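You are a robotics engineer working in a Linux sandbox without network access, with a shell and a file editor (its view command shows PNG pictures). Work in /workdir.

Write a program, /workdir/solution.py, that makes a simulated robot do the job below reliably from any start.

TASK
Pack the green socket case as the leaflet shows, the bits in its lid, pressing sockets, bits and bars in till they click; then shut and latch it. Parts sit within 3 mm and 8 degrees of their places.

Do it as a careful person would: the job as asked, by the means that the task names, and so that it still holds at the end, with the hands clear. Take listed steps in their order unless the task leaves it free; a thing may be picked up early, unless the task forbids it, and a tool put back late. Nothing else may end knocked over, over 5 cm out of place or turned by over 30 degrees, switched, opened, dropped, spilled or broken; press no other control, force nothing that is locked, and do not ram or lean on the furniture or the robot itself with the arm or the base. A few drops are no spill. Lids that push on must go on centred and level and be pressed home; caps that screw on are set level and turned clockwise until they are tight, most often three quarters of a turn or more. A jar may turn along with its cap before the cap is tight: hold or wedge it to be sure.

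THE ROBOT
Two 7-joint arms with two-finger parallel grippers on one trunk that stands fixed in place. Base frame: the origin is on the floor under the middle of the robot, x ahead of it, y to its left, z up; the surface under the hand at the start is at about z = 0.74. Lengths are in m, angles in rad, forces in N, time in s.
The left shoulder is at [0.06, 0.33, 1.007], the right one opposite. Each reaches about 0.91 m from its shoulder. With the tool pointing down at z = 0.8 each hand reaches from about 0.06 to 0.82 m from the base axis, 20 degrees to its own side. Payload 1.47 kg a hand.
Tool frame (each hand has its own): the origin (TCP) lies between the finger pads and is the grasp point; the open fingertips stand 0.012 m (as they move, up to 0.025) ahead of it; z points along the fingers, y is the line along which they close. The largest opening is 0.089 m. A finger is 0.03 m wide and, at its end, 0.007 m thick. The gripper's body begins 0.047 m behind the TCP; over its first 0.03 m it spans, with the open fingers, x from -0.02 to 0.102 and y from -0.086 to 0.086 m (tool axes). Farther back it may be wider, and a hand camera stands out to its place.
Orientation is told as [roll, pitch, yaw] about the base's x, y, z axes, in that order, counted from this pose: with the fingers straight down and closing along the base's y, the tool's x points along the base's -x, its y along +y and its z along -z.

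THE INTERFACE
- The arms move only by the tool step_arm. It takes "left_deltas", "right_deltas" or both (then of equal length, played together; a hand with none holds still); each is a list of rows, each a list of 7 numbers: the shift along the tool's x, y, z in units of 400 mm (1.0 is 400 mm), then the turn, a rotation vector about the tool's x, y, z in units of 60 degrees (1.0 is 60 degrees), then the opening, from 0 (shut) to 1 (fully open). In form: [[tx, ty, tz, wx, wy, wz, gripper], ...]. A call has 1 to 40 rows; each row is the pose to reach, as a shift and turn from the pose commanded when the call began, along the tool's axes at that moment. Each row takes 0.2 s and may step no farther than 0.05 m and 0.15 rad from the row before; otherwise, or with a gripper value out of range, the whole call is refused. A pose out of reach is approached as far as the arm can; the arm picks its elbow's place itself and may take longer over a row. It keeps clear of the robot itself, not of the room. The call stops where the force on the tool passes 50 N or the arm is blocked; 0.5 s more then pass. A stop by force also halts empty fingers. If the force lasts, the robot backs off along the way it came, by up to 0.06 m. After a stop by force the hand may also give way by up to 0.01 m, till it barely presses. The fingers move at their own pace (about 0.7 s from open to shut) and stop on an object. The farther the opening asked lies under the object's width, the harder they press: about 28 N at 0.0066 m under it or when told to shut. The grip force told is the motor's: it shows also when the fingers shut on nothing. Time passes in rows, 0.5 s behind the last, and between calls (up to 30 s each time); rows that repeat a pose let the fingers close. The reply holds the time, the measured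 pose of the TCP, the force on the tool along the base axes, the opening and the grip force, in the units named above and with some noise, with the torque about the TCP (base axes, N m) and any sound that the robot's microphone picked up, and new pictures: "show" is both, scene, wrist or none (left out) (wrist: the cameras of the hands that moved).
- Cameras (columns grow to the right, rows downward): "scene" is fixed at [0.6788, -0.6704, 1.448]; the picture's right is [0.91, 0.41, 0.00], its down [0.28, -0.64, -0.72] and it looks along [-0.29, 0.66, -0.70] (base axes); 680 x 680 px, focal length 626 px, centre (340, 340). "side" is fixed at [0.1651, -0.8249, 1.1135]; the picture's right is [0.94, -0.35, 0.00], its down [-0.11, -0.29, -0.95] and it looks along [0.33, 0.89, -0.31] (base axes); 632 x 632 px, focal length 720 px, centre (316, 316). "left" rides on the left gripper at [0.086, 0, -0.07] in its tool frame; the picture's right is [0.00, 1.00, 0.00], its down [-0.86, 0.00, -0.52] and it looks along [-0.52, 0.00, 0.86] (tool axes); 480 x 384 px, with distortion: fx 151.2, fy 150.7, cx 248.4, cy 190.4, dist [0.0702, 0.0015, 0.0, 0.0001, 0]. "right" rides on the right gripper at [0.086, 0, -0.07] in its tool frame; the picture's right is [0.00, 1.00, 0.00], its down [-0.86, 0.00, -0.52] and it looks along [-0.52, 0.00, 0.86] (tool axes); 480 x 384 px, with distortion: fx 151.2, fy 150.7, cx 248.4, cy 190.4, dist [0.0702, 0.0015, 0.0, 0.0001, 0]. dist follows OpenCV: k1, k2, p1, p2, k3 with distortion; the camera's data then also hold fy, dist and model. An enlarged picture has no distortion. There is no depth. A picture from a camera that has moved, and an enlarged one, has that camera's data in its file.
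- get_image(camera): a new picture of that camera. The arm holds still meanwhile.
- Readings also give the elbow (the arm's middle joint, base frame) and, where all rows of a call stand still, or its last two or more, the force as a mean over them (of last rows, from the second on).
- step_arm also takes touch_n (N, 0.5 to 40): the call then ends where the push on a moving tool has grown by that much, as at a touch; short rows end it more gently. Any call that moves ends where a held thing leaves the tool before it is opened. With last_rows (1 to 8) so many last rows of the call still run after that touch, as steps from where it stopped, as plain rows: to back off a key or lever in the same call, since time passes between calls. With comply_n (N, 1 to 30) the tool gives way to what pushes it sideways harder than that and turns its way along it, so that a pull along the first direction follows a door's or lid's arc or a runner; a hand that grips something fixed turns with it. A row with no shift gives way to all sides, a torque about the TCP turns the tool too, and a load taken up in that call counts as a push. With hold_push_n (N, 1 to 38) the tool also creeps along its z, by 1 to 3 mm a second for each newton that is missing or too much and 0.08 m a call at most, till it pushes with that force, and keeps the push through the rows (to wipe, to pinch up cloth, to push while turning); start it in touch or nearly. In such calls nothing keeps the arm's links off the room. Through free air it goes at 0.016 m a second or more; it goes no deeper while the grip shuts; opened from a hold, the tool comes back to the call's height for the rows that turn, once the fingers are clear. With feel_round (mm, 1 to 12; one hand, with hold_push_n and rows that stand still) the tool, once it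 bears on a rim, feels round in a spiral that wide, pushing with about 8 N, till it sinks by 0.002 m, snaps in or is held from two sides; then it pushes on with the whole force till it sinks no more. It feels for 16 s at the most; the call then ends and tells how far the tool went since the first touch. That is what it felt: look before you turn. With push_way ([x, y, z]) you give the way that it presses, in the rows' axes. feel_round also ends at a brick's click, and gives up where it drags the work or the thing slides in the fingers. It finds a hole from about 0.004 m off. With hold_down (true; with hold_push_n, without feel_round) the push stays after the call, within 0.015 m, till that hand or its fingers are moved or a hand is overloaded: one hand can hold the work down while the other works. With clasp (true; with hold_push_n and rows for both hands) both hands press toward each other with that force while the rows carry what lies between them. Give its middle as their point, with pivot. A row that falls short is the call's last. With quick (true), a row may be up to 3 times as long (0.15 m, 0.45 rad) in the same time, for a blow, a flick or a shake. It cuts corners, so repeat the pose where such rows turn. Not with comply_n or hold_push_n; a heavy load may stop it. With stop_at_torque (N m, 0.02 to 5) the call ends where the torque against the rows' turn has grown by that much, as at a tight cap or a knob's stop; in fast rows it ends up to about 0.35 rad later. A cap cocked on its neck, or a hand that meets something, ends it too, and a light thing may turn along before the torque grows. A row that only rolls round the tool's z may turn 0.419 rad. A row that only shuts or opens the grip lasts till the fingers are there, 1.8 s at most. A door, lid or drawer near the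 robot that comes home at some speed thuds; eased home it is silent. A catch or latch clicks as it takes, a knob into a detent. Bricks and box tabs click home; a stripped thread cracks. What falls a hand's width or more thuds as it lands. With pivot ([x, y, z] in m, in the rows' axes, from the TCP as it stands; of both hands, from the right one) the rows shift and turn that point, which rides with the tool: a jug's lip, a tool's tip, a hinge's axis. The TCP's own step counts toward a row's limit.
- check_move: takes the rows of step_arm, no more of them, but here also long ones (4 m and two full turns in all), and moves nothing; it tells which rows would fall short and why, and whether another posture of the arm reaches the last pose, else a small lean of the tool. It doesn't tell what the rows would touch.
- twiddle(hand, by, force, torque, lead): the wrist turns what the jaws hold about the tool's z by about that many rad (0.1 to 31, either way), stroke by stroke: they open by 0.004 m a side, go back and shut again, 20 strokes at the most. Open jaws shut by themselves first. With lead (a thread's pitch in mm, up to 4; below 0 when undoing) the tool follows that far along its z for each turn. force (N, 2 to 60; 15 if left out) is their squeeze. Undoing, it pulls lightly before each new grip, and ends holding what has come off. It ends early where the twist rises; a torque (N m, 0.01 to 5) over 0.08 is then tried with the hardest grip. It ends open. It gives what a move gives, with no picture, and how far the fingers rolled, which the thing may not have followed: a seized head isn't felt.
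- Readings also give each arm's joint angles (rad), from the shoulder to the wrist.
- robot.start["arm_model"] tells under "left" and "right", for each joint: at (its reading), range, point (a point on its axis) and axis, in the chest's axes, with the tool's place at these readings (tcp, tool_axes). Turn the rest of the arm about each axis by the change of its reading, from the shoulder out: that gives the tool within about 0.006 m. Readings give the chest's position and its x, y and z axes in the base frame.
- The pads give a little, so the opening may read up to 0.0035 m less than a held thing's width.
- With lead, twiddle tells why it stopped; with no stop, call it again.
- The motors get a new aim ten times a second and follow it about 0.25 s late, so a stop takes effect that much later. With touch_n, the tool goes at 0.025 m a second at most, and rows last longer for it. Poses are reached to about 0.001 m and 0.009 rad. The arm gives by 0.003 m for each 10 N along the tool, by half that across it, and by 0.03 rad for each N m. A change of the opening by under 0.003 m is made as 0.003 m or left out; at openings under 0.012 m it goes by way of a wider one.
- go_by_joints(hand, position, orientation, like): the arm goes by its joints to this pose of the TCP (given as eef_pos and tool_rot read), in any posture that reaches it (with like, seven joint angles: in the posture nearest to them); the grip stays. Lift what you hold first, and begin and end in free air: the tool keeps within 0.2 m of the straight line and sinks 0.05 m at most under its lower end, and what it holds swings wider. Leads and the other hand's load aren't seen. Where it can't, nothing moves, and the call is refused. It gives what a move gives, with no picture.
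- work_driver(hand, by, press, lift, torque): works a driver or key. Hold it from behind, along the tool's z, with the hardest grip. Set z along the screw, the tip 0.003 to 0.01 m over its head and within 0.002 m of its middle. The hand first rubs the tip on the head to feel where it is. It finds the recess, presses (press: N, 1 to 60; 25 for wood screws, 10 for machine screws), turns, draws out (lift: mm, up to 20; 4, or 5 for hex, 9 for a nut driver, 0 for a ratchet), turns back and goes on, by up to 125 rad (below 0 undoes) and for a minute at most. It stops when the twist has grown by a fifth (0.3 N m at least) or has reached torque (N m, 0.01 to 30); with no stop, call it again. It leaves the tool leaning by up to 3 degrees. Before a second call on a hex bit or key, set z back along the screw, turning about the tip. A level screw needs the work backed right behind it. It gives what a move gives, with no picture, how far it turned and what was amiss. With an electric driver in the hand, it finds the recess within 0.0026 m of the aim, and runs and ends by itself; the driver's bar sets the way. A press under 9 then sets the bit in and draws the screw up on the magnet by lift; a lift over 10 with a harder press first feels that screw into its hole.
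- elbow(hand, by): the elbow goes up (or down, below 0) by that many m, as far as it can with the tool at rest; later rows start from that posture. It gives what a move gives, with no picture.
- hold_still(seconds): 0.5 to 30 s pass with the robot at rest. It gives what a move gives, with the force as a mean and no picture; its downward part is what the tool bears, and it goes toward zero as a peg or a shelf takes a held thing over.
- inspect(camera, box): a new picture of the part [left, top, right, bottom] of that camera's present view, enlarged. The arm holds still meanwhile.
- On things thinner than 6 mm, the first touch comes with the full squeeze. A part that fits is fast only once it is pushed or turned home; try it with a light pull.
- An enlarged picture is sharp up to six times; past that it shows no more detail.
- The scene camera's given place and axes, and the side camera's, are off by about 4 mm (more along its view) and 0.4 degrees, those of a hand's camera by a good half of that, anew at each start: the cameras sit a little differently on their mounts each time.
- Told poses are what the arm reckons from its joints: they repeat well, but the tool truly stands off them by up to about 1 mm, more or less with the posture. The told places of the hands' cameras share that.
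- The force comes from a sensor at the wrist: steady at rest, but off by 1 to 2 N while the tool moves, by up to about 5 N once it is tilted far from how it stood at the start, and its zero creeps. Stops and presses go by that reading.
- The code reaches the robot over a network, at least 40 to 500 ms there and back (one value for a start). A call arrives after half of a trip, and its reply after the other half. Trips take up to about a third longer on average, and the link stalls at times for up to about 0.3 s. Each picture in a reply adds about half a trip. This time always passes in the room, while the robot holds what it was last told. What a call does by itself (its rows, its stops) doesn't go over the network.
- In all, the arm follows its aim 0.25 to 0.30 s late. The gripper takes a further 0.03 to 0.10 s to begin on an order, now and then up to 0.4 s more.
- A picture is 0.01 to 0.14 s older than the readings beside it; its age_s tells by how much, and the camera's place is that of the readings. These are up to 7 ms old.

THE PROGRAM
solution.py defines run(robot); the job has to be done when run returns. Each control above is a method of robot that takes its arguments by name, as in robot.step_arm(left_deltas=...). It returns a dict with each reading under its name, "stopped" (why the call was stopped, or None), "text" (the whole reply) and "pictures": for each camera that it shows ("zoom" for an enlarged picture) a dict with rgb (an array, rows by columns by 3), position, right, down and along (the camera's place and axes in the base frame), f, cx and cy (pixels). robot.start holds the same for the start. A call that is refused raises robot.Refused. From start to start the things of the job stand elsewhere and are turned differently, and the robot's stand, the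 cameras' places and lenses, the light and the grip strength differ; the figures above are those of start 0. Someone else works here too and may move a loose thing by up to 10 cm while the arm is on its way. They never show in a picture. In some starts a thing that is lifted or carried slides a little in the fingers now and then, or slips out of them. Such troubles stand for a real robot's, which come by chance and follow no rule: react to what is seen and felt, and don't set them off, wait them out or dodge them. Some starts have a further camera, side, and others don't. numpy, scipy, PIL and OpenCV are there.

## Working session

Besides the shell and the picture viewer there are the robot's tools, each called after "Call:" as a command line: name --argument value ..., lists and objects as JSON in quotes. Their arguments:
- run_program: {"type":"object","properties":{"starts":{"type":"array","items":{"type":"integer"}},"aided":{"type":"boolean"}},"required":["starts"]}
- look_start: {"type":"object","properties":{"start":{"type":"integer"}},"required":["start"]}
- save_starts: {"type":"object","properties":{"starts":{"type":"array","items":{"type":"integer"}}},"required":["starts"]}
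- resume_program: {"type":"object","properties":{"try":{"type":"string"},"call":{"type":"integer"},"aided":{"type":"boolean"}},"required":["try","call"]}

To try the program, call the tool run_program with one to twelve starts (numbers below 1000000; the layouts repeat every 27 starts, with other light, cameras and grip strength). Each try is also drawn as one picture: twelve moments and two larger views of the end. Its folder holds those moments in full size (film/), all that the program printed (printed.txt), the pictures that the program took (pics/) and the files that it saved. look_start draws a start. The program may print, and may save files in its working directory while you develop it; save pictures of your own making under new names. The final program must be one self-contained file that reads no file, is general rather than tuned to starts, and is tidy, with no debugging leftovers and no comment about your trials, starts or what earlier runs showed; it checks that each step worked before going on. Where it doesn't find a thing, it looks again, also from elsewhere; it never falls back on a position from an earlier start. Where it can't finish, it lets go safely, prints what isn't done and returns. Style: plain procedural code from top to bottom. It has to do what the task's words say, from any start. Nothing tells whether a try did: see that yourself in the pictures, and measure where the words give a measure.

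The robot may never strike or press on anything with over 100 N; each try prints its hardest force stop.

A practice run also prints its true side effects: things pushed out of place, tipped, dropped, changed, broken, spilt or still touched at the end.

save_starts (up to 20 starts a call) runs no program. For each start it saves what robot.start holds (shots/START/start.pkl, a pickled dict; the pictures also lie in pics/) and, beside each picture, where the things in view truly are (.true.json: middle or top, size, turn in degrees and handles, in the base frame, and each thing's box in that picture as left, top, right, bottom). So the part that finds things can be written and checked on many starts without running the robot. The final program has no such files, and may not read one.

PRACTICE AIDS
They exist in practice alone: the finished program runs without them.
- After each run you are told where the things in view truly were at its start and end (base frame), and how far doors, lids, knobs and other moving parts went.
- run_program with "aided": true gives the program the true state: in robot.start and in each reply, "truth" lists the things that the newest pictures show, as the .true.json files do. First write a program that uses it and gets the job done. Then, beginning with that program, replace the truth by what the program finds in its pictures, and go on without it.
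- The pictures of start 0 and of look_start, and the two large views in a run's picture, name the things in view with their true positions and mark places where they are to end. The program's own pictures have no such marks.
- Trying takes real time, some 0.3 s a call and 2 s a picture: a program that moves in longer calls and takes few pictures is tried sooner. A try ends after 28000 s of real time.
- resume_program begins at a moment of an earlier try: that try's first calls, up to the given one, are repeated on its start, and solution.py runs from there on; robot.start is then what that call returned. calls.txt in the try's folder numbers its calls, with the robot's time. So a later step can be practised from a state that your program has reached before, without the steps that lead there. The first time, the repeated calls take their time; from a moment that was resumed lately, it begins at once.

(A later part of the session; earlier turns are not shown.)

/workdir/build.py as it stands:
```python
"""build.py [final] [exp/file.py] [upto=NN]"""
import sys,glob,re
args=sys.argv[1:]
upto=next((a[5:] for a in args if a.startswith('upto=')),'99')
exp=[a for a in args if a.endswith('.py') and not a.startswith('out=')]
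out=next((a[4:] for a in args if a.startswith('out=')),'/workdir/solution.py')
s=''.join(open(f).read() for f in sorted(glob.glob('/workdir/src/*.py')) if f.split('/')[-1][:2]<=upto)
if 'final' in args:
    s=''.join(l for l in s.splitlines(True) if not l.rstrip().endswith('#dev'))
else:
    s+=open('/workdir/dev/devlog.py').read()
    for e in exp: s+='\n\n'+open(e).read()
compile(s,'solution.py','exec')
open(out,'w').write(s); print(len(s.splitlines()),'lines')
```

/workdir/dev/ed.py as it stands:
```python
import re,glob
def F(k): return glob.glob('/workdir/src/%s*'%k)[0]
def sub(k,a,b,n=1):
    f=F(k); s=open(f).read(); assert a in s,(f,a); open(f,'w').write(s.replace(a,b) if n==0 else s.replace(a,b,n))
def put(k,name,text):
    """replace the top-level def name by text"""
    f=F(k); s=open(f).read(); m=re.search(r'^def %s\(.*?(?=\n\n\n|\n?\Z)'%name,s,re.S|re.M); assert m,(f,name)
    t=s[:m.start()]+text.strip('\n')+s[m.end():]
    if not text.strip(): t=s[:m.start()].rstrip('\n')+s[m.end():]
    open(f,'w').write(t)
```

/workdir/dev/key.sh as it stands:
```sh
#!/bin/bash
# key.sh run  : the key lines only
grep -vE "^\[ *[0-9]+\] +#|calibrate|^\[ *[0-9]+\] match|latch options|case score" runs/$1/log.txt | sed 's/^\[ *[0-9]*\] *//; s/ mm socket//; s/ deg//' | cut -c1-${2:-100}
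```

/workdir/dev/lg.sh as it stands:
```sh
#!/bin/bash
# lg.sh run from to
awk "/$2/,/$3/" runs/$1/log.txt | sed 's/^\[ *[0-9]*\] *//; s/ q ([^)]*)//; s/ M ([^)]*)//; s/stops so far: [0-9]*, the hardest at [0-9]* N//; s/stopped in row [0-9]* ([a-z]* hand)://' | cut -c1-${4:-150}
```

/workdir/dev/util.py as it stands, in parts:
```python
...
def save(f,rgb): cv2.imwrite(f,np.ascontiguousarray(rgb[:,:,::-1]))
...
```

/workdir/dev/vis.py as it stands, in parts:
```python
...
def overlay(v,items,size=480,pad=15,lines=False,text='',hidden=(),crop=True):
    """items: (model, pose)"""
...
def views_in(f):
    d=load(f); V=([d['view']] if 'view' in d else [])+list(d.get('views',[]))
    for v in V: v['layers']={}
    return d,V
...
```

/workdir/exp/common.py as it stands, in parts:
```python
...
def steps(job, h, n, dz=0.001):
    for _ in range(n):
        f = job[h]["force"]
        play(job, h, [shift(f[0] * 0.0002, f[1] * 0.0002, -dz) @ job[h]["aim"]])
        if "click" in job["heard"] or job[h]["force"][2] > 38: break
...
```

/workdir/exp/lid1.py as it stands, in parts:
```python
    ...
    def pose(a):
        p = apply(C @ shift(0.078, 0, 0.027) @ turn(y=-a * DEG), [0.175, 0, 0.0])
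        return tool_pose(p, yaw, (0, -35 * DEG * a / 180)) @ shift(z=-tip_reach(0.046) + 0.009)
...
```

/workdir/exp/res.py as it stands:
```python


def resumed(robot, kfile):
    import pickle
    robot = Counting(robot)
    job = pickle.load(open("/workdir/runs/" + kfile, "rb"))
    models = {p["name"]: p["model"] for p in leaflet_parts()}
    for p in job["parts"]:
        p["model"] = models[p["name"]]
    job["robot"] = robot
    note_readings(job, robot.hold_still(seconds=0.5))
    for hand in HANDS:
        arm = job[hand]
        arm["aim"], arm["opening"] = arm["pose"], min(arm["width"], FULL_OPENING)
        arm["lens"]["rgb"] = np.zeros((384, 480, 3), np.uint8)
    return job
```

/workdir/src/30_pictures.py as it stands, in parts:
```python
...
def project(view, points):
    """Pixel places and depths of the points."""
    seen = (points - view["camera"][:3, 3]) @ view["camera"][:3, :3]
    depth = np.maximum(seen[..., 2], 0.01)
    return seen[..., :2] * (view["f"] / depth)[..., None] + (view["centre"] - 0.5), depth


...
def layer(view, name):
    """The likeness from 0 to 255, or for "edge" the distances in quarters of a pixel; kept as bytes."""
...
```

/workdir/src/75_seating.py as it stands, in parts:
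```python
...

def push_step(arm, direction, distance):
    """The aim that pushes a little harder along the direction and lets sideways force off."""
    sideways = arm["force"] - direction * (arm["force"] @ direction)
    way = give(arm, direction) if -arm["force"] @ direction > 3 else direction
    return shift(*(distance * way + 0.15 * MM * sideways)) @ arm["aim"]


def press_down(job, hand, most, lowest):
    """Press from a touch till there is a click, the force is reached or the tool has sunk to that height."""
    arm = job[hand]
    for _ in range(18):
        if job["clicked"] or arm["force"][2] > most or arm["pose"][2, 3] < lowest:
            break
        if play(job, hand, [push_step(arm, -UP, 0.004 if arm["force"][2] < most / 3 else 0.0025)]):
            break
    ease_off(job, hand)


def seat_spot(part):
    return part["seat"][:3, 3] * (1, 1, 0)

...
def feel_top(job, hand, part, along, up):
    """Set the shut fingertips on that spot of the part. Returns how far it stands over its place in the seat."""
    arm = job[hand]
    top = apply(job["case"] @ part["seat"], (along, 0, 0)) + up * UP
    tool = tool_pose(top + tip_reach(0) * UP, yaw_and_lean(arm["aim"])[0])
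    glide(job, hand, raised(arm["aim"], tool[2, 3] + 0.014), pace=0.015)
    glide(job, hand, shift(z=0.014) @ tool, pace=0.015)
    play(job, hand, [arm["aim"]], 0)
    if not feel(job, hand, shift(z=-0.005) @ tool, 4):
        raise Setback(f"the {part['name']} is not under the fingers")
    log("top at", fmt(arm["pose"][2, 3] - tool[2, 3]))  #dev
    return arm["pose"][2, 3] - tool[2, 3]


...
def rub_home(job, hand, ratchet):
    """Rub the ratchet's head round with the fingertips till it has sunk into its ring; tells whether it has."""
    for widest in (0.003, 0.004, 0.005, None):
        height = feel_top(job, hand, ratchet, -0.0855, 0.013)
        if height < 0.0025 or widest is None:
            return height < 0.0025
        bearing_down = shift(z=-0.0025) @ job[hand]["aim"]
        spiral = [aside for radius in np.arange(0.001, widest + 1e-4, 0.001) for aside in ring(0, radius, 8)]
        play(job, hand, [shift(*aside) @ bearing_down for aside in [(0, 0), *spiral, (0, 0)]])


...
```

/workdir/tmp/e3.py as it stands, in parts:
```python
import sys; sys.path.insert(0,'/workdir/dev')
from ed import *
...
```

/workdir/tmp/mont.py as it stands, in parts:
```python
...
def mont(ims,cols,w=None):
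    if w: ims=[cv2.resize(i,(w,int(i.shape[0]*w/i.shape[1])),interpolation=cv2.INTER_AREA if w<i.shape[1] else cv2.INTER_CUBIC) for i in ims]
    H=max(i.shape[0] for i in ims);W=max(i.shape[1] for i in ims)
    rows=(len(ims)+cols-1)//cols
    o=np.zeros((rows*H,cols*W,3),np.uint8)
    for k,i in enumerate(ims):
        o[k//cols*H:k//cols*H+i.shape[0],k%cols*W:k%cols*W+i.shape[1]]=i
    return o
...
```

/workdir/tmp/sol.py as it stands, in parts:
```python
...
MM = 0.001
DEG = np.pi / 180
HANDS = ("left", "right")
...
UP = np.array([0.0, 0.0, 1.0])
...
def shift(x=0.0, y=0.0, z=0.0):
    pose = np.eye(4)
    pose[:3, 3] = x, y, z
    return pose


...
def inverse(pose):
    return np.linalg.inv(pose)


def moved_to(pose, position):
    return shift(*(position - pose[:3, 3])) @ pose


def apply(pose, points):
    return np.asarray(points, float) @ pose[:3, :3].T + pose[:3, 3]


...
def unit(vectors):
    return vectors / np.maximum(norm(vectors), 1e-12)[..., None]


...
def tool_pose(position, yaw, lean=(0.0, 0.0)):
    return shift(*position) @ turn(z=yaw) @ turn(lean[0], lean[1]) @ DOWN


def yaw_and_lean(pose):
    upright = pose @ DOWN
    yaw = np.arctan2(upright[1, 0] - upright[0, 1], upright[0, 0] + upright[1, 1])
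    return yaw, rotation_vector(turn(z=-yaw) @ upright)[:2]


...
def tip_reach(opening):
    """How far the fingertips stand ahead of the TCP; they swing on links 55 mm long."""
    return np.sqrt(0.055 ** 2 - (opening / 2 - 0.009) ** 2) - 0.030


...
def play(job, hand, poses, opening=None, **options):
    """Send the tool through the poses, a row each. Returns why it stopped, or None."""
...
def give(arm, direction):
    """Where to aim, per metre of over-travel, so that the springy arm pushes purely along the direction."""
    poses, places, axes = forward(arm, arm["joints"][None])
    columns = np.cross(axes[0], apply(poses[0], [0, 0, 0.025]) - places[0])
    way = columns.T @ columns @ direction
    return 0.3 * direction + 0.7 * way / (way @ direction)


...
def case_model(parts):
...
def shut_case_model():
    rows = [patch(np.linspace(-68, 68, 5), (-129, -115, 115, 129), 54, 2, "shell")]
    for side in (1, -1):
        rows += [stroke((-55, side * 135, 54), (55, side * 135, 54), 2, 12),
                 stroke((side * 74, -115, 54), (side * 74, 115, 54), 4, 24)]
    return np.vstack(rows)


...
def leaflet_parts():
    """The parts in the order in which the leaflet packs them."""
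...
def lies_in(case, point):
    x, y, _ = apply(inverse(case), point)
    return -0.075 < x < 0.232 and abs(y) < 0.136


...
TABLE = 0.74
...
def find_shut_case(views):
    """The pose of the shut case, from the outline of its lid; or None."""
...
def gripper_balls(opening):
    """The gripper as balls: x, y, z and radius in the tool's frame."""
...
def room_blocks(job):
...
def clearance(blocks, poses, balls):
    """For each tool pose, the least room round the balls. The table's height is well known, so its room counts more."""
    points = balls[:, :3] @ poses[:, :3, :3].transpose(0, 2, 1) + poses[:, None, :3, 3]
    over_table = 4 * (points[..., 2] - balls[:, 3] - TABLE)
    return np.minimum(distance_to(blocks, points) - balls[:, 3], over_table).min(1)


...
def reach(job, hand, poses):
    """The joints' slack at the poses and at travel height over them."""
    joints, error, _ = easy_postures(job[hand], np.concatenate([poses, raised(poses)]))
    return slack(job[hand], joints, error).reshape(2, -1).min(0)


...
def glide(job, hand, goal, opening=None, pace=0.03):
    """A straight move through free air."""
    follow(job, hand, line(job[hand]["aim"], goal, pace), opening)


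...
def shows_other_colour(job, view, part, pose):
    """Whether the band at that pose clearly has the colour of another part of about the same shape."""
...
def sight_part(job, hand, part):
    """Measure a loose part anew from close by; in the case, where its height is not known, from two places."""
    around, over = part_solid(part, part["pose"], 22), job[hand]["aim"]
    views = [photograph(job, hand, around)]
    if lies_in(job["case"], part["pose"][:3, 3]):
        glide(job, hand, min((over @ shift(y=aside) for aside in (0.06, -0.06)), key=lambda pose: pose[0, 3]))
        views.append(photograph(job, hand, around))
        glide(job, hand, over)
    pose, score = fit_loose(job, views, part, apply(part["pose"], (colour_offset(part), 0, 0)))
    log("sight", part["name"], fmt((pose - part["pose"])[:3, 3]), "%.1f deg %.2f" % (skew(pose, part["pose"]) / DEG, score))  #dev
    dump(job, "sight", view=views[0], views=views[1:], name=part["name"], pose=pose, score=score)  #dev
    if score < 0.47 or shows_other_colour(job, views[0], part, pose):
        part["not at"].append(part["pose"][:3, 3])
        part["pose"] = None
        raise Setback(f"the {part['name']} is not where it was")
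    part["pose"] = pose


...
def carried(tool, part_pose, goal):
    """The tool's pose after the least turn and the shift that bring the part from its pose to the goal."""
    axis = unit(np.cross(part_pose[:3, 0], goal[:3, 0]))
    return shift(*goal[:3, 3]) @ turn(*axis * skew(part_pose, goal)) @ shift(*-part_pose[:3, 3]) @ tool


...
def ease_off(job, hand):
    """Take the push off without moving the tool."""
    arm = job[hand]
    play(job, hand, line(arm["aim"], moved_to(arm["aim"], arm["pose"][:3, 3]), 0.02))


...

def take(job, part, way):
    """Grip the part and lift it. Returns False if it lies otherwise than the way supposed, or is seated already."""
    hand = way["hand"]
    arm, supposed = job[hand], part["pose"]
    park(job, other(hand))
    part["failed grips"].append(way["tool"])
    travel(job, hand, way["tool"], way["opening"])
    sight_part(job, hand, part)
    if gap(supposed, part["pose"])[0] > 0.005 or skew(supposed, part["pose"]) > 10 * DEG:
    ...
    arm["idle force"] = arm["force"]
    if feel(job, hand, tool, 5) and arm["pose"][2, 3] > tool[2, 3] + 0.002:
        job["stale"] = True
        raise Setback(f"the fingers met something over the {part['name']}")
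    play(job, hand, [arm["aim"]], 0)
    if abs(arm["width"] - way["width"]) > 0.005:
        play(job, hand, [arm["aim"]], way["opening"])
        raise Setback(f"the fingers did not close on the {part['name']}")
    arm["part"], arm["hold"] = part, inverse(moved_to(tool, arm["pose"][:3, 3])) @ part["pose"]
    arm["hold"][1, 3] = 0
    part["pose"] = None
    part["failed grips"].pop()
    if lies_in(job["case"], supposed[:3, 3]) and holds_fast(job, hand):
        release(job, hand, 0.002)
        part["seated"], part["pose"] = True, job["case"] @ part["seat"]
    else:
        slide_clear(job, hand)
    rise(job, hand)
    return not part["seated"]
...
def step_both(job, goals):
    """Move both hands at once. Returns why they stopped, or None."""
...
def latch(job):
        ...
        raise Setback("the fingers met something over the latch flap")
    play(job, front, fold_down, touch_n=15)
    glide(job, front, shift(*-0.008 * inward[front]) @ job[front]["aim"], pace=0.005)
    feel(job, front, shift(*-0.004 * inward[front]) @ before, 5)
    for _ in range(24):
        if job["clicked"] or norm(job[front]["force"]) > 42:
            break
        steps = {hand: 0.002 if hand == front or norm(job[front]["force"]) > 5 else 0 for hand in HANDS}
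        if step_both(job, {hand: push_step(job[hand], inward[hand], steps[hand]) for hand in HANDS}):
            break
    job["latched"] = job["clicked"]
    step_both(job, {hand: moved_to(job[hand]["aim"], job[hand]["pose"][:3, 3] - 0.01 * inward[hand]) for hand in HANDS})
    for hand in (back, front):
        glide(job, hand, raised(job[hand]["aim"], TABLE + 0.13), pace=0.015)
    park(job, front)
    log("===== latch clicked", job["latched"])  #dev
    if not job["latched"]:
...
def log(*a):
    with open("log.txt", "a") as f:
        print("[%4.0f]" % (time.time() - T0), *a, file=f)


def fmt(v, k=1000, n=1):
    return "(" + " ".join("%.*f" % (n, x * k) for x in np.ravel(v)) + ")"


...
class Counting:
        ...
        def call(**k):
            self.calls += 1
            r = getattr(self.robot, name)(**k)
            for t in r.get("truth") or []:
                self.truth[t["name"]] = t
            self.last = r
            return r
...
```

```bash
cd /workdir; cat > tmp/e4.py <<'E'
import sys; sys.path.insert(0,'/workdir/dev')
from ed import *
sub('75','''    top = apply(job["case"] @ part["seat"], (along, 0, 0)) + up * UP
    tool = tool_pose(top + tip_reach(0) * UP, yaw_and_lean(arm["aim"])[0])''','''    x, y, _ = apply(job["case"] @ part["seat"], (along, 0, 0))
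    tool = tool_pose((x, y, TABLE + part["seat"][2, 3] + up + tip_reach(0)), yaw_and_lean(arm["aim"])[0])''')
sub('75','(0.003, 0.004, 0.005, None)','(0.003, 0.004, 0.005, 0.006, None)')
sub('75','height < 0.0025','height < 0.0022',0)
E
python3 tmp/e4.py; grep -h "press from" runs/019*/log.txt | sed 's/.*(//; s/)//' | sort -n | tr '\n' ' '; echo; bash dev/key.sh 019_start136 | grep -v "^case\|^held.* 0\.[6-9][0-9]$" | head -150
```

```text
-0.8 -0.7 -0.7 -0.7 -0.6 -0.6 -0.5 -0.5 -0.5 -0.4 -0.4 -0.4 -0.4 -0.4 -0.3 -0.3 -0.2 -0.2 -0.2 -0.1 -0.1 -0.0 -0.0 0.0 0.0 0.0 0.1 0.1 0.1 0.1 0.1 0.1 0.1 0.2 0.2 0.2 0.2 0.2 0.2 0.2 0.2 0.2 0.3 0.3 0.3 0.3 0.3 0.3 0.3 0.4 0.4 0.4 0.4 0.4 0.5 0.5 0.5 0.5 0.5 0.5 0.6 0.6 0.6 0.7 0.8 1.1 1.1 2.3 2.4 4.5 4.7 4.7 4.8 4.9 4.9 4.9 4.9 5.0 5.1 5.1 5.1 5.3 5.3 5.3 5.3 5.4 5.5 5.5 5.5 5.5 5.5 5.6 5.6 5.6 5.7 5.8 5.9 5.9 6.1 6.1 6.1 6.2 6.2 6.2 6.2 6.3 6.3 6.3 6.3 6.3 6.4 6.4 6.4 6.4 6.4 6.4 6.5 6.6 6.6 6.7 6.7 6.7 6.8 6.8 6.9 6.9 7.0 7.0 7.1 7.5 7.6 7.7 7.8 8.0 
survey (491.8 51.4 740.0) []
--- move 10 left (-0 -35) cost 3.4 (568.0 256.0 755.0)
sight 10 (-1.9 -2.4 0.0) 1.5 0.78
put down at (-0.8)
--- move 10 left (0 0) cost 0.0 seat
sight 10 (0.4 -0.4 0.0) 0.0 0.76
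contact 10 (0.2 0.5 7.2)
on peg (-0.2 0.3 5.9) 1.2
press from (7.5)
===== 10 clicked False
!!!!! the 10 has not gone home
--- move 10 left (0 0) cost 1.6 seat
sight 10 (2.2 7.8 3.4) 34.6 0.81
--- move 10 left (0 0) cost 2.5 seat
sight 10 (-1.1 -0.0 -0.6) 1.4 0.80
held 10 (-1.0 0.5 -0.1) 1.0 0.26
!!!!! the 10 does not sit in the fingers as it should
held 10 (0.5 0.3 -0.0) 1.3 0.24
held 10 (0.6 -0.1 -0.0) 0.1 0.24
held 10 (1.7 -0.3 -0.0) 0.5 0.27
held 10 (1.1 0.3 -0.1) 1.3 0.27
survey (491.9 54.1 740.0) []
--- move 10 left (0 -35) cost 3.3 (568.0 256.0 755.0)
sight 10 (-1.8 -0.6 0.0) 0.7 0.75
!!!!! the left hand was stopped: stopped in row 5 (left hand): the held thing left the tool; the com
survey (491.7 54.4 740.0) []
--- move 10 right (-0 -35) cost 3.7 (424.0 336.0 755.0)
sight 10 (-0.5 -1.1 0.0) 0.7 0.73
!!!!! the right hand was stopped: the arm fell short
put down at (0.3)
--- move 10 left (0 -35) cost 3.5 (568.0 256.0 755.0)
sight 10 (0.5 -2.5 0.0) 1.1 0.68
put down at (-0.6)
--- move 10 left (0 0) cost 0.0 seat
sight 10 (0.5 0.8 0.0) 0.0 0.74
contact 10 (-0.0 -0.5 7.1)
on peg (-0.3 -0.3 6.3) 0.5
press from (8.0)
===== 10 clicked True
--- move 11 left (-0 -35) cost 3.4 (568.0 256.0 755.0)
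sight 11 (-1.8 -1.0 0.0) 0.8 0.60
put down at (0.5)
--- move 11 left (0 0) cost 0.0 seat
sight 11 (-0.0 1.6 0.0) 0.0 0.69
contact 11 (0.0 -0.1 7.0)
on peg (0.0 0.1 5.7) 0.1
press from (6.4)
===== 11 clicked True
--- move 12 left (-0 -20) cost 6.9 (568.0 256.0 749.2)
sight 12 (-2.7 -0.8 0.0) 0.1 0.84
!!!!! the left hand was stopped: stopped in row 5 (left hand): the held thing left the tool; the com
survey (491.8 54.3 740.0) []
--- move 12 left (-0 -20) cost 6.9 (568.0 256.0 749.2)
sight 12 (-1.8 -1.6 0.0) 0.6 0.78
put down at (-0.4)
--- move 12 left (0 -35) cost 3.6 (568.0 256.0 755.0)
sight 12 (-1.4 -1.0 0.0) 0.7 0.68
put down at (-1.1)
--- move 12 left (0 0) cost 0.0 seat
sight 12 (0.2 0.3 0.0) 0.0 0.78
contact 12 (-0.3 -0.4 7.0)
on peg (-0.2 -0.0 5.6) 0.2
press from (6.2)
===== 12 clicked True
--- move 13 left (0 -35) cost 3.4 (568.0 256.0 755.0)
sight 13 (-2.2 -0.0 0.0) 0.3 0.65
put down at (-0.5)
--- move 13 left (0 0) cost 0.0 seat
sight 13 (0.5 1.1 0.0) 0.0 0.64
contact 13 (-0.0 0.1 7.7)
on peg (-0.3 -0.2 5.9) 1.5
press from (6.4)
===== 13 clicked True
--- move 14 left (0 55) cost 3.3 (568.0 256.0 755.0)
sight 14 (-1.5 -1.2 0.0) 1.5 0.72
!!!!! the left hand was stopped: stopped in row 5 (left hand): the held thing left the tool; the com
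survey (491.7 54.7 740.0) []
--- move 14 left (-0 55) cost 7.3 (568.0 256.0 750.2)
sight 14 (-1.6 -1.7 0.0) 180.0 0.60
--- move 14 left (0 0) cost 0.0 seat
sight 14 (0.2 0.8 0.0) 180.0 0.76
--- move 14 left (-0 55) cost 7.3 (568.0 256.0 750.2)
sight 14 (-0.2 -0.5 0.0) 180.0 0.60
--- move 14 left (0 0) cost 0.0 seat
sight 14 (0.1 0.3 0.0) 180.0 0.75
--- move 14 left (-0 55) cost 7.3 (568.0 256.0 750.2)
sight 14 (0.1 -0.5 0.0) 180.0 0.60
--- move 14 left (0 0) cost 0.0 seat
sight 14 (-0.0 0.6 0.0) 180.0 0.76
--- move 14 left (-0 55) cost 7.3 (568.0 256.0 750.2)
sight 14 (0.0 -0.3 0.0) 180.0 0.59
--- move 14 left (0 0) cost 0.0 seat
sight 14 (-0.1 0.5 0.0) 180.0 0.75
--- move 14 left (-0 55) cost 7.3 (568.0 256.0 750.2)
sight 14 (0.1 -0.9 0.0) 180.0 0.60
--- move 14 left (0 0) cost 0.0 seat
sight 14 (-0.1 0.8 0.0) 180.0 0.77
--- move 14 left (-0 55) cost 7.3 (568.0 256.0 750.2)
sight 14 (-0.0 -0.8 0.0) 180.0 0.59
--- move 14 left (0 0) cost 0.0 seat
sight 14 (0.1 0.6 0.0) 180.0 0.73
--- move 14 left (-0 55) cost 7.3 (568.0 256.0 750.2)
sight 14 (-0.1 -0.6 0.0) 180.0 0.60
--- move 15 left (0 55) cost 4.3 (520.0 272.0 755.0)
sight 15 (-2.3 -1.8 0.0) 0.1 0.78
put down at (0.2)
--- move 15 left (0 0) cost 0.0 seat
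sight 15 (1.0 -0.3 0.0) 0.0 0.69
contact 15 (-0.0 0.4 7.2)
on peg (-0.2 0.0 5.7) 1.7
press from (6.4)
===== 15 clicked True
--- move 17 left (-0 -35) cost 3.4 (488.0 256.0 755.0)
sight 17 (-1.4 0.6 0.0) 1.1 0.71
put down at (-0.4)
--- move 17 left (0 0) cost 0.0 seat
sight 17 (0.5 0.6 0.0) 0.0 0.77
contact 17 (-0.4 -0.1 6.5)
on peg (-0.5 0.4 4.6) 0.4
press from (4.9)
===== 17 clicked True
--- move 19 left (0 55) cost 7.3 (568.0 272.0 753.0)
sight 19 (-1.9 -2.2 0.0) 180.0 0.48
--- move 19 left (0 0) cost 0.0 seat
sight 19 (-0.0 0.7 0.0) 0.0 0.76
contact 19 (-0.4 -0.5 6.2)
on peg (-0.5 0.1 4.4) 0.2
press from (4.7)
===== 19 clicked True
--- move long bar left (-0 1) cost 0.5 seat
sight long bar (-0.7 0.0 0.0) 0.3 0.72
held long bar (0.2 0.1 -0.1) 0.4 0.57
contact long bar (0.3 0.9 1.1)
press from (0.5)
===== long bar clicked True
--- move short bar right (0 3) cost 0.0 seat
sight short bar (0.2 0.8 0.0) 0.3 0.77
contact short bar (0.1 -0.5 7.5)
press from (0.5)
===== short bar clicked True
--- move ratchet right (0 0) cost 0.0 seat
sight ratchet (-0.5 1.8 0.0) 0.5 0.63
contact ratchet (0.1 -0.1 3.3)
seated ratchet (0.1 2.4 0.2) 0.8 0.71
===== ratchet clicked True
--- move red bit left (0 0) cost 1.8 seat
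sight red bit (1.8 1.7 0.0) 1.2 0.78
contact red bit (0.1 0.2 -0.1)
press from (-0.0)
===== red bit clicked True
```

```bash
cd /workdir; cat > dev/pick.py <<'E'
"""pick.py size RUN:call[,call..] ... : montage of given dumps"""
import sys; sys.path.insert(0,'/workdir/dev')
from vis import *
size=int(sys.argv[1]); M={p['name']:p['model'] for p in leaflet_parts()}; M['case']=case_model(leaflet_parts()); ims=[]
for a in sys.argv[2:]:
    if ':' not in a: continue
    run,cs=a.split(':')
    for c in cs.split(','):
        f=glob.glob(f'/workdir/runs/*{run}/d{int(c):04d}_*.pkl')[-1]; d,V=views_in(f)
        ims.append(overlay(V[0],[(M[d['name']],d['pose'])],size,pad=60,hidden=d.get('hidden',()),text='%s %s %.2f'%(f.split('/')[-1][1:-4],d['name'][:6],d['score']),crop=d['name']!='case' and 'full' not in sys.argv,lines='lines' in sys.argv))
save('/workdir/tmp/s1.png',mont(ims,min(len(ims),1300//size),size))
E
cat > dev/calls.sh <<'E'
#!/bin/bash
# calls.sh run pattern : lines matching, with the number of the last call before
awk -v p="$2" '{if (match($0,/#[0-9]+ t/)) c=substr($0,RSTART+1,RLENGTH-3); else if ($0 ~ p) {sub(/^\[ *[0-9]*\] */,""); print c, $0}}' runs/$1/log.txt | cut -c1-${3:-110}
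E
bash dev/calls.sh 019_start136 "sight 1[049]|held 10" | head -24; bash dev/calls.sh 019_start136 "sight 19"; ls runs/019_start136 | grep -E "sight|held" | head -60 | tr '\n' ' '; bash dev/lg.sh 019_start136 "#7[3-9] " "clicked False" | head -30; grep -B3 -A1 "fell short" runs/019_start136/log.txt | cut -c1-330
```

```text
43 sight 10 mm socket (-1.9 -2.4 0.0) 1.5 deg 0.78
49 held 10 mm socket (0.5 -0.1 -0.0) 0.1 deg 0.72
57 sight 10 mm socket (0.4 -0.4 0.0) 0.0 deg 0.76
63 held 10 mm socket (-0.3 -0.1 0.3) 0.1 deg 0.76
66 held 10 mm socket (-0.0 -0.0 -0.0) 0.0 deg 0.75
74 held 10 mm socket (-0.1 0.2 0.2) 1.2 deg 0.73
101 sight 10 mm socket (2.2 7.8 3.4) 34.6 deg 0.81
106 sight 10 mm socket (-1.1 -0.0 -0.6) 1.4 deg 0.80
111 held 10 mm socket (-1.0 0.5 -0.1) 1.0 deg 0.26
115 held 10 mm socket (0.5 0.3 -0.0) 1.3 deg 0.24
118 held 10 mm socket (0.6 -0.1 -0.0) 0.1 deg 0.24
121 held 10 mm socket (1.7 -0.3 -0.0) 0.5 deg 0.27
124 held 10 mm socket (1.1 0.3 -0.1) 1.3 deg 0.27
173 sight 10 mm socket (-1.8 -0.6 0.0) 0.7 deg 0.75
221 sight 10 mm socket (-0.5 -1.1 0.0) 0.7 deg 0.73
230 held 10 mm socket (-0.2 -0.2 -0.0) 1.0 deg 0.69
240 sight 10 mm socket (0.5 -2.5 0.0) 1.1 deg 0.68
247 held 10 mm socket (0.5 -0.1 0.2) 0.3 deg 0.70
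255 sight 10 mm socket (0.5 0.8 0.0) 0.0 deg 0.74
261 held 10 mm socket (-0.2 -0.2 0.2) 0.5 deg 0.74
264 held 10 mm socket (0.0 0.1 0.1) 0.4 deg 0.72
273 held 10 mm socket (-0.2 0.0 0.1) 0.5 deg 0.75
507 sight 14 mm socket (-1.5 -1.2 0.0) 1.5 deg 0.72
557 sight 14 mm socket (-1.6 -1.7 0.0) 180.0 deg 0.60
711 sight 19 mm socket (-1.9 -2.2 0.0) 180.0 deg 0.48
715 sight 19 mm socket (-0.0 0.7 0.0) 0.0 deg 0.76
d0044_sight.pkl d0050_held.pkl d0058_sight.pkl d0065_held.pkl d0068_held.pkl d0076_held.pkl d0101_sight.pkl d0106_sight.pkl d0113_held.pkl d0116_held.pkl d0119_held.pkl d0122_held.pkl d0125_held.pkl d0174_sight.pkl d0222_sight.pkl d0231_held.pkl d0241_sight.pkl d0248_held.pkl d0256_sight.pkl d0263_held.pkl d0266_held.pkl d0275_held.pkl d0294_sight.pkl d0300_held.pkl d0308_sight.pkl d0315_held.pkl d0318_held.pkl d0326_held.pkl d0344_sight.pkl d0394_sight.pkl d0400_held.pkl d0408_sight.pkl d0414_held.pkl d0422_sight.pkl d0429_held.pkl d0432_held.pkl d0441_held.pkl d0458_sight.pkl d0464_held.pkl d0472_sight.pkl d0479_held.pkl d0482_held.pkl d0491_held.pkl d0508_sight.pkl d0558_sight.pkl d0562_sight.pkl d0566_sight.pkl d0570_sight.pkl d0574_sight.pkl d0578_sight.pkl d0582_sight.pkl d0586_sight.pkl d0590_sight.pkl d0594_sight.pkl d0598_sight.pkl d0602_sight.pkl d0606_sight.pkl d0610_sight.pkl d0618_held.pkl d0626_sight.pkl #73 t106 l n1 (536.6 161.5 796.0) (90 -0 0) err (2.8 -1.0 7.7) F (-1.0 1.1 10.7) w 16.8/0.0 g28  
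#74 t107 l n1 (536.8 161.4 796.1) (90 0 0) err (0.2 -0.1 0.1) F (0.5 0.5 0.5) w 16.8/0.0 g28  
case (0.2 0.1 -0.1) -0.0 deg 0.75
held 10 mm socket (-0.1 0.2 0.2) 1.2 deg 0.73
on peg (-0.2 0.3 5.9) 1.2 deg
#77 t109 l n1 (536.9 161.4 796.1) (90 0 0) err (0.3 -0.1 0.1) F (-0.1 0.5 -0.1) w 20.8/20.8 g0  
#78 t110 l n2 (536.5 161.1 813.9) (90 0 0) err (-0.1 -0.4 0.7) F (-0.1 0.4 -0.2) w 20.8/20.8 g0  
#79 t111 l n1 (537.7 159.7 813.8) (90 0 0) err (0.6 -1.0 0.6) F (0.0 0.4 -0.1) w 20.8/20.8 g0  
#80 t112 l n1 (537.6 160.7 813.8) (90 0 0) err (0.5 -0.0 0.6) F (0.0 0.4 -0.3) w 0.0/0.0 g23  
#81 t114 l n7 (537.6 160.1 806.7) (90 0 0) err (0.5 -0.6 12.5) F (0.0 0.2 0.3) w 0.0/0.0 g23 {'touch_n': 4}  TOUCH
press from (7.5)
#82 t115 l n1 (539.0 160.3 806.1) (90 -0 0) err (1.4 0.2 3.4) F (-0.1 1.2 5.4) w 0.0/0.0 g22  
#83 t115 l n1 (538.3 160.6 805.8) (90 -1 0) err (2.8 -0.4 7.1) F (0.6 1.7 9.7) w 0.0/0.0 g22  
#84 t116 l n1 (537.9 162.0 805.1) (90 -1 -0) err (4.4 0.0 10.4) F (1.7 2.1 14.7) w 0.0/0.0 g22  
#85 t117 l n1 (538.1 162.8 804.8) (90 -1 0) err (5.7 0.1 12.6) F (0.2 2.5 18.9) w 0.0/0.0 g21  
#86 t118 l n1 (538.0 163.3 804.6) (90 -1 0) err (6.9 -0.2 14.9) F (1.5 2.7 20.8) w 0.0/0.0 g22  
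#87 t119 l n1 (538.2 163.5 804.4) (90 -2 0) err (8.2 -0.9 17.2) F (2.0 2.4 23.9) w 0.0/0.0 g22  
#88 t120 l n1 (538.2 163.8 804.4) (90 -2 0) err (9.2 -1.4 19.7) F (2.0 2.3 26.7) w 0.0/0.0 g22  
#89 t121 l n1 (538.4 164.0 804.2) (90 -2 0) err (10.4 -1.9 22.0) F (1.6 2.7 31.4) w 0.0/0.0 g22  
#90 t122 l n1 (538.4 164.0 804.2) (90 -2 0) err (11.5 -2.8 24.5) F (1.1 2.2 34.5) w 0.0/0.0 g22  
#91 t122 l n1 (538.2 164.4 804.4) (90 -2 0) err (12.5 -3.1 27.2) F (1.6 0.8 38.1) w 0.0/0.0 g22  
#92 t123 l n1 (538.3 164.5 804.3) (90 -3 0) err (13.6 -3.6 29.6) F (1.4 1.1 41.1) w 0.0/0.0 g22  
#93 t124 l n2 (537.0 165.0 805.1) (90 0 0) err (-1.3 0.5 0.8) F (-0.9 0.6 1.1) w 0.0/0.0 g23  
#94 t126 l n3 (537.6 164.8 835.0) (90 0 0) err (-0.7 0.3 0.0) F (-0.3 0.7 -0.3) w 0.0/0.0 g23  
===== 10 mm socket clicked False
[ 492]    #225 t294 r n1 (355.9 354.6 769.6) (32 0 -35) err (-0.1 -0.1 -0.2) F (0.8 -0.6 0.7) w 16.8/0.0 g28 q (1.35 0.96 -0.20 1.37 -0.59 0.40 -1.93) M (0.07 0.14 0.07)  
[ 494]    #226 t295 r n5 (355.7 354.6 834.8) (32 0 -35) err (-0.3 -0.1 -0.2) F (0.6 -0.5 0.0) w 16.8/0.0 g27 q (1.35 0.83 -0.18 1.40 -0.54 0.49 -2.02) M (0.06 0.11 0.07)  
[ 498]    #227 t298 r n20 (377.1 343.5 834.8) (8 0 -10) err (-58.2 25.6 -0.2) F (0.2 -0.7 -0.1) w 16.8/0.0 g28 q (1.18 1.36 -0.01 0.28 -0.15 1.41 -2.08) M (0.12 0.02 0.03)  right hand out of reach, approached as far as the arm can: row 6 (row 6: the arm is stretched; short by 0.003 m and 0.052 rad)
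[ 498] !!!!! the right hand was stopped: the arm fell short
[ 499]    #228 t298 l n1 (300.1 499.9 1030.1) (132 0 0) err (0.1 -0.1 0.1) F (-0.2 1.0 0.0) w 60.0/60.0 g0 q (-0.63 -0.64 0.01 2.42 0.01 1.36 -1.46) M (-0.16 -0.02 -0.01)  
```

```bash
cd /workdir; timeout 100 python3 dev/pick.py 320 019_start136:76,101,106,113,558,562,712,716; bash dev/lg.sh 019_start136 "#10[5] " "#114 "
```

```text
(no output)
```

View /workdir/tmp/s1.png

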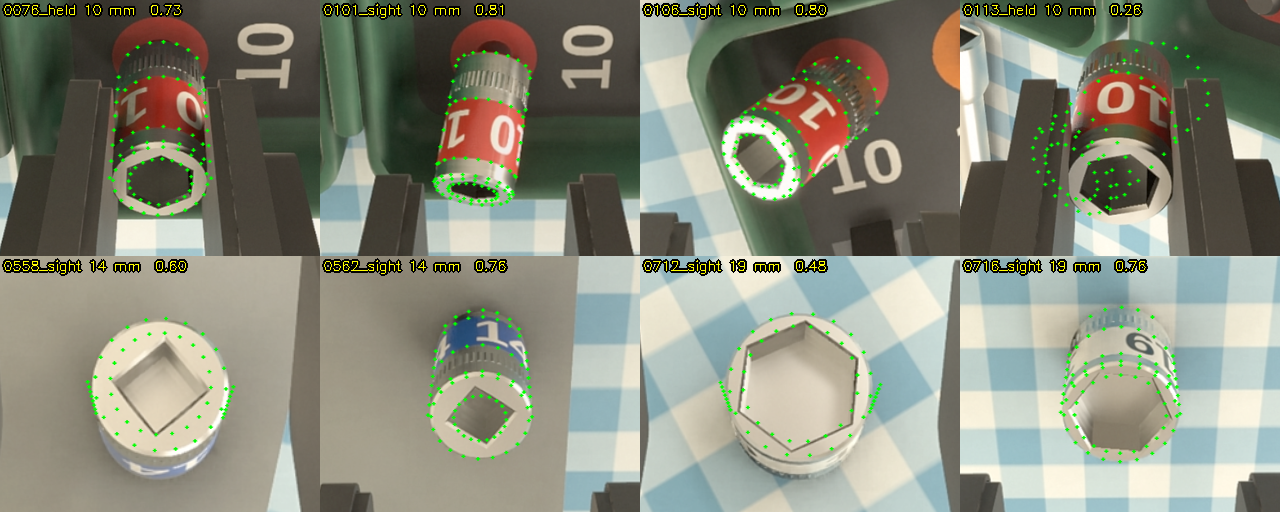

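```bash
cd /workdir; cat > tmp/e5.py <<'E'
import sys; sys.path.insert(0,'/workdir/dev')
from ed import *
put('75','push_step','''
def fingertips(arm):
    return apply(arm["pose"], (0, 0, tip_reach(0)))


def push_step(arm, direction, distance, correction):
    """The aim that pushes a little harder along the direction and takes the sideways part of the correction."""
    way = give(arm, direction) if -arm["force"] @ direction > 3 else direction
    return shift(*(distance * way + correction - direction * (correction @ direction))) @ arm["aim"]
''')
put('75','press_down','''
def press_down(job, hand, most, lowest):
    """Press straight down from a touch till there is a click, the force is reached or the tool is that low."""
    arm = job[hand]
    touched = fingertips(arm)
    for _ in range(18):
        if job["clicked"] or arm["force"][2] > most or arm["pose"][2, 3] < lowest:
            break
        distance = 0.004 if arm["force"][2] < most / 3 else 0.0025
        if play(job, hand, [push_step(arm, -UP, distance, 0.7 * (touched - fingertips(arm)))]):
            break
    ease_off(job, hand)
''')
sub('80','''        if step_both(job, {hand: push_step(job[hand], inward[hand], steps[hand]) for hand in HANDS}):''','''        goals = {hand: push_step(job[hand], inward[hand], steps[hand], 0.15 * MM * job[hand]["force"])
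                 for hand in HANDS}
        if step_both(job, goals):''')
sub('70','''def take(job, part, way):''','''def squared(hold):
    """A part's pose in the tool once the pads have centred it and laid it along or across themselves."""
    x, y, z = hold[:3, 0]
    goal = shift(hold[0, 3], 0, hold[2, 3])
    goal[:3, 0] = unit(np.array((0, y, 0) if abs(y) > 0.8 else (x, 0, z)))
    return carried(hold, hold, goal)


def take(job, part, way):''')
sub('70','''inverse(moved_to(tool, arm["pose"][:3, 3])) @ part["pose"]
    arm["hold"][1, 3] = 0
''','''squared(inverse(moved_to(tool, arm["pose"][:3, 3])) @ part["pose"])
''')
sub('55','''    """Measure a loose part anew from close by; in the case, where its height is not known, from two places."""''','''    """Measure a loose part anew from close by; from two places if it lies in the case or is seen end on."""''')
sub('55','''    if lies_in(job["case"], part["pose"][:3, 3]):
        glide(job, hand, min((over @ shift(y=aside) for aside in (0.06, -0.06)), key=lambda pose: pose[0, 3]))
''','''    end_on = abs(unit((views[0]["camera"] - part["pose"])[:3, 3]) @ part["pose"][:3, 0]) > np.cos(20 * DEG)
    if end_on or lies_in(job["case"], part["pose"][:3, 3]):
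        asides = np.array([over @ shift(y=0.06), over @ shift(y=-0.06)])
        room = clearance(room_blocks(job), asides, gripper_balls(job[hand]["opening"]))
        glide(job, hand, asides[np.minimum(10 * room, reach(job, hand, asides)).argmax()])
''')
sub('55','shows_other_colour(job, views[0], part, pose)','shows_other_colour(job, views[-1], part, pose)')
E
python3 tmp/e5.py; bash dev/lg.sh 019_start136 "--- latch" "!!!!" 200 | head -12; grep "shut case\|back at" runs/019_start1*/log.txt | cut -c15-100;  for s in 139 145 146; do bash dev/calls.sh 019_start$s "!!!!|sight.* 0\.[0-5][0-9]$|survey"; done
```

```text
--- latch right
#1206 t1580 l n0 (599.6 53.1 864.6) (-179 0 0) err (0.2 -0.2 -0.4) F (-1.6 0.8 0.8) w 60.0/60.0 g0  
#1207 t1581 l n1 (599.5 53.2 859.9) (-179 0 0) err (0.1 -0.1 -0.1) F (-1.3 0.5 0.5) w 60.0/60.0 g0  
#1208 t1588 l n30 (599.2 53.1 770.2) (-179 0 0) err (-0.2 -0.2 -0.6) F (-1.0 0.6 0.5) w 60.0/60.0 g0 {'touch_n': 5} 
#1209 t1590 l n8 (578.7 53.0 771.0) (-179 0 0) err (0.3 -0.1 0.2) F (-1.2 1.0 0.5) w 60.0/60.0 g0 {'touch_n': 2.5} 
!!!!! the back of the case is not where it was seen
--- latch right
#1258 t1637 l n0 (593.6 52.7 865.4) (-180 0 -0) err (0.1 -0.2 0.4) F (-1.6 1.0 0.7) w 60.0/60.0 g0  
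#1259 t1638 l n1 (592.8 53.0 859.5) (-180 0 -0) err (-0.7 0.1 -0.5) F (-1.1 0.7 0.7) w 60.0/60.0 g0  
#1260 t1645 l n30 (592.9 52.5 770.4) (-180 0 -0) err (-0.6 -0.4 -0.4) F (-1.2 1.1 0.7) w 60.0/60.0 g0 {'touch_n': 5} 
#1261 t1647 l n7 (578.2 52.5 770.8) (-180 0 -0) err (5.7 -0.2 -0.0) F (-0.7 0.9 0.3) w 60.0/60.0 g0 {'touch_n': 2.5}  |  TOUCH
back at (91.7 -0.2 30.8)
135/log.txt:[1591] shut case (442.4 38.3 740.0) 2.8 deg score 0.72
135/log.txt:[1602] back at (92.8 -0.3 30.8)
136/log.txt:[2253] shut case (492.4 52.0 740.0) 0.7 deg score 0.72
136/log.txt:[2298] shut case (491.2 45.4 740.0) 0.7 deg score 0.69
136/log.txt:[2307] shut case (486.5 51.9 740.0) 0.5 deg score 0.73
136/log.txt:[2317] back at (91.7 -0.2 30.8)
138/log.txt:[1802] shut case (492.2 103.2 740.0) -4.1 deg score 0.75
138/log.txt:[1815] back at (91.6 -1.1 30.6)
139/log.txt:[1760] shut case (486.2 -13.2 740.0) 2.2 deg score 0.73
139/log.txt:[1769] back at (92.0 0.1 30.8)
141/log.txt:[1716] shut case (524.2 -95.5 740.0) -6.8 deg score 0.79
141/log.txt:[1727] back at (92.0 0.1 31.2)
145/log.txt:[1826] shut case (503.1 74.4 740.0) -2.3 deg score 0.76
145/log.txt:[1840] back at (92.4 -0.0 31.1)
146/log.txt:[1986] shut case (494.8 -51.8 740.0) -2.7 deg score 0.76
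146/log.txt:[1996] back at (91.3 1.0 30.8)
153/log.txt:[1616] shut case (487.7 -42.8 740.0) 2.8 deg score 0.76
153/log.txt:[1626] back at (92.2 -0.0 31.1)
33 survey (493.5 -18.0 740.0) ['green bit']
209 sight 13 mm socket (-6.7 1.9 -5.5) 90.0 deg 0.40
209 !!!!! the 13 mm socket is not where it was
246 survey (491.9 -17.1 740.0) []
255 sight 13 mm socket (-1.4 -3.5 0.0) 0.3 deg 0.56
276 !!!!! the fingers did not close on the 13 mm socket
279 sight 13 mm socket (0.0 0.0 0.0) 0.0 deg 0.00
279 !!!!! the 13 mm socket is not where it was
314 survey (492.1 -17.9 740.0) []
374 sight 14 mm socket (0.4 0.1 0.0) 0.4 deg 0.58
33 survey (507.7 76.6 740.0) []
601 !!!!! the fingers did not close on the yellow bit
608 sight yellow bit (2.6 -5.5 0.0) 111.7 deg 0.07
608 !!!!! the yellow bit is not where it was
643 survey (505.9 76.8 740.0) []
33 survey (500.8 -54.3 740.0) []
109 !!!!! the fingers did not close on the 11 mm socket
112 sight 11 mm socket (-26.3 12.5 0.0) 167.8 deg 0.06
112 !!!!! the 11 mm socket is not where it was
147 survey (500.7 -53.5 740.0) []
263 sight 13 mm socket (-0.2 -2.3 0.0) 0.0 deg 0.58
277 sight 13 mm socket (0.7 0.4 0.0) 0.0 deg 0.58
515 sight long bar (-8.4 -12.7 -10.9) 7.7 deg 0.40
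515 !!!!! the long bar is not where it was
549 survey (501.3 -55.3 740.0) []awk: warning: escape sequence `\.' treated as plain `.'
awk: warning: escape sequence `\.' treated as plain `.'
awk: warning: escape sequence `\.' treated as plain `.'
```

```bash
cd /workdir; cat > tmp/sh1.py <<'E'
import sys; sys.path.insert(0,'/workdir/dev')
from vis import *
ims=[]
for f in sorted(glob.glob('/workdir/runs/019_start136/d*_shut.pkl'))[:1]+sorted(glob.glob('/workdir/runs/019_start146/d*_shut.pkl')):
    d,V=views_in(f); c=find_shut_case(V); print(f,fmt(c[:2,3]),fmt(d['case'][:2,3]))
    for v in V: ims.append(overlay(v,[(shut_case_model(),c)],640,crop=False,lines=True))
save('/workdir/tmp/s1.png',mont(ims,2,640))
E
timeout 100 python3 tmp/sh1.py
```

```text
/workdir/runs/019_start136/d1205_shut.pkl (492.4 52.0) (488.1 54.3)
/workdir/runs/019_start146/d0904_shut.pkl (494.8 -51.8) (495.4 -51.5)
```

View /workdir/tmp/s1.png

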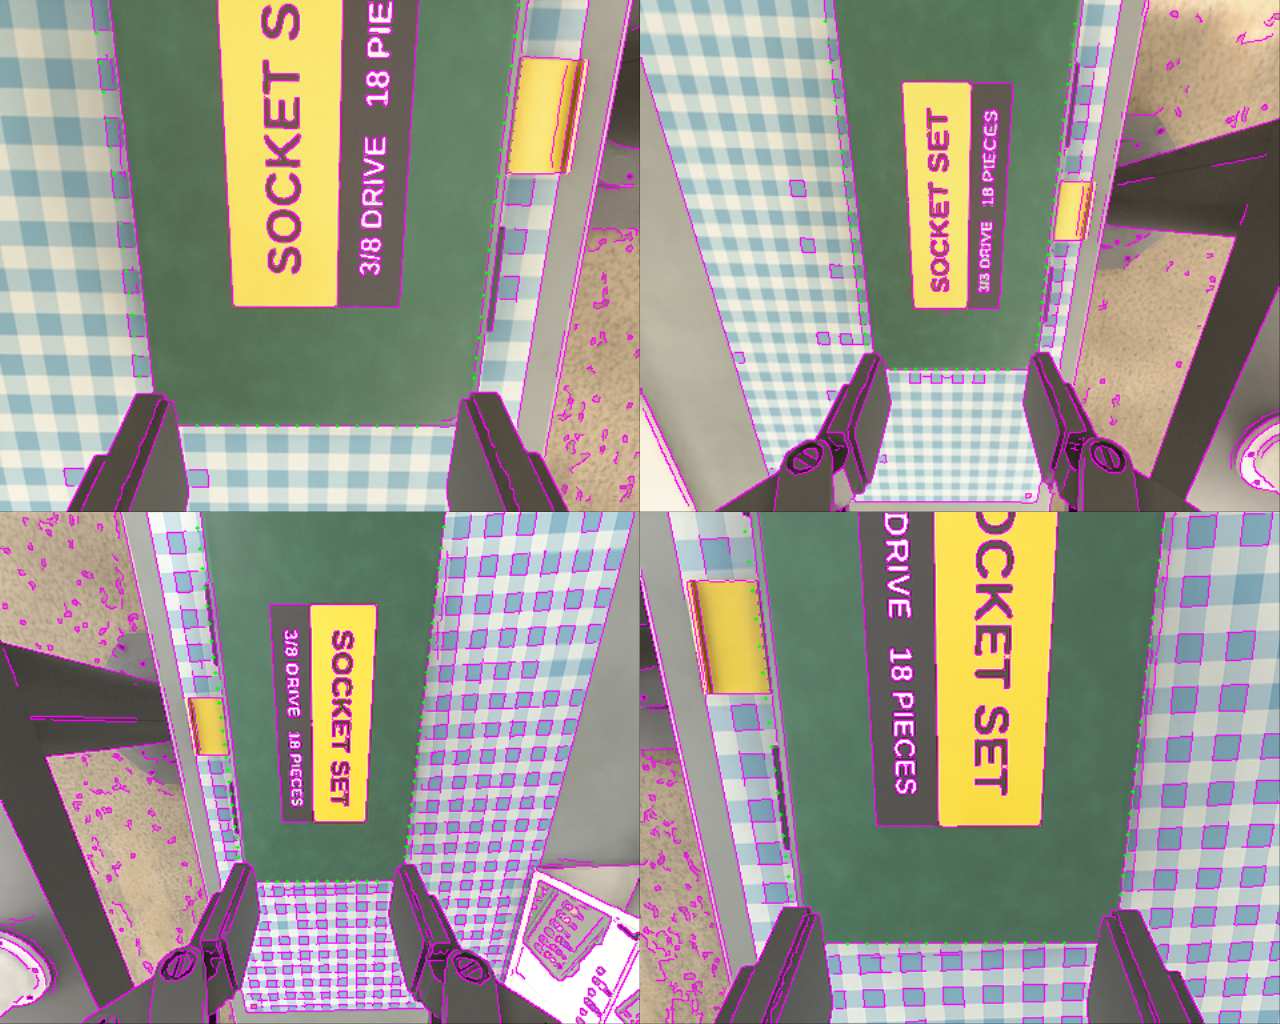

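```bash
cd /workdir; cat > tmp/sh2.py <<'E'
import sys; sys.path.insert(0,'/workdir/dev')
from vis import *
END={135:(442,40),136:(486,54),138:(492,105),139:(486,-14),141:(524,-96),145:(503,76),146:(492,-53),153:(488,-44)}
for f in sorted(glob.glob('/workdir/runs/019*/d*_shut.pkl')):
    d,V=views_in(f); c=d['case']; s=int(f.split('start')[1][:3])
    g=np.dstack(np.meshgrid(np.arange(-.1,.1,.00025),np.arange(-.15,.15,.00025),[.054],indexing='ij')); P=apply(shift(z=TABLE-c[2,3])@c,g)
    v=min(V,key=lambda v:v['f'])
    im=lambda n: cv2.remap(layer(v,n),np.float32(project(v,P)[0]),None,cv2.INTER_LINEAR)>127
    Y=im('yellow')&(np.abs(g[...,0])<.06); L=ndimage.binary_opening(~im('shell')&(np.abs(g[...,0])<.045)&(np.abs(g[...,1])<.1),iterations=4)
    out=[]
    for m in (Y,L):
        lab,_=ndimage.label(m); m=lab==np.bincount(lab.ravel())[1:].argmax()+1
        (x,y),sz,a=cv2.minAreaRect(np.float32(P[m][:,:2]*1000)); out+=['c %.1f %.1f size %.1f %.1f a %.1f'%(x-END[s][0],y-END[s][1],*sorted(sz),(a+45)%90-45)]
    print(s,*out,'prev',fmt(c[:2,3]-np.array(END[s])*MM))
E
timeout 200 python3 tmp/sh2.py
```

```text
135 c 14.7 1.2 size 46.3 151.0 a 2.8 c 3.4 1.5 size 75.1 156.6 a 2.7 prev (1.5 0.5)
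136 c 15.0 1.0 size 46.2 150.7 a 0.5 c 4.9 1.8 size 77.2 157.8 a 0.4 prev (2.1 0.3)
136 c 15.2 1.1 size 46.3 149.9 a 0.6 c 5.0 2.1 size 77.0 157.5 a 0.7 prev (5.2 -8.6)
138 c 14.9 -0.6 size 46.0 150.1 a -3.9 c 3.7 0.9 size 74.1 156.0 a -4.1 prev (2.0 0.2)
139 c 14.7 20.4 size 15.8 80.7 a 1.3 c 3.2 -2.0 size 74.8 155.6 a 2.2 prev (1.1 0.8)
141 c 14.4 -3.7 size 46.5 152.5 a -6.9 c 2.6 -2.7 size 74.2 156.4 a -6.6 prev (1.6 -1.4)
145 c 14.9 0.7 size 46.1 150.8 a -2.2 c 3.3 1.5 size 73.4 155.2 a -2.5 prev (1.8 0.0)
146 c 16.9 -2.2 size 45.3 150.0 a -2.8 c 5.4 -1.9 size 72.7 154.1 a -2.6 prev (3.4 1.5)
153 c 14.8 -0.7 size 46.7 153.2 a 2.5 c 2.8 -1.8 size 74.7 156.7 a 3.0 prev (1.4 -0.0)
```

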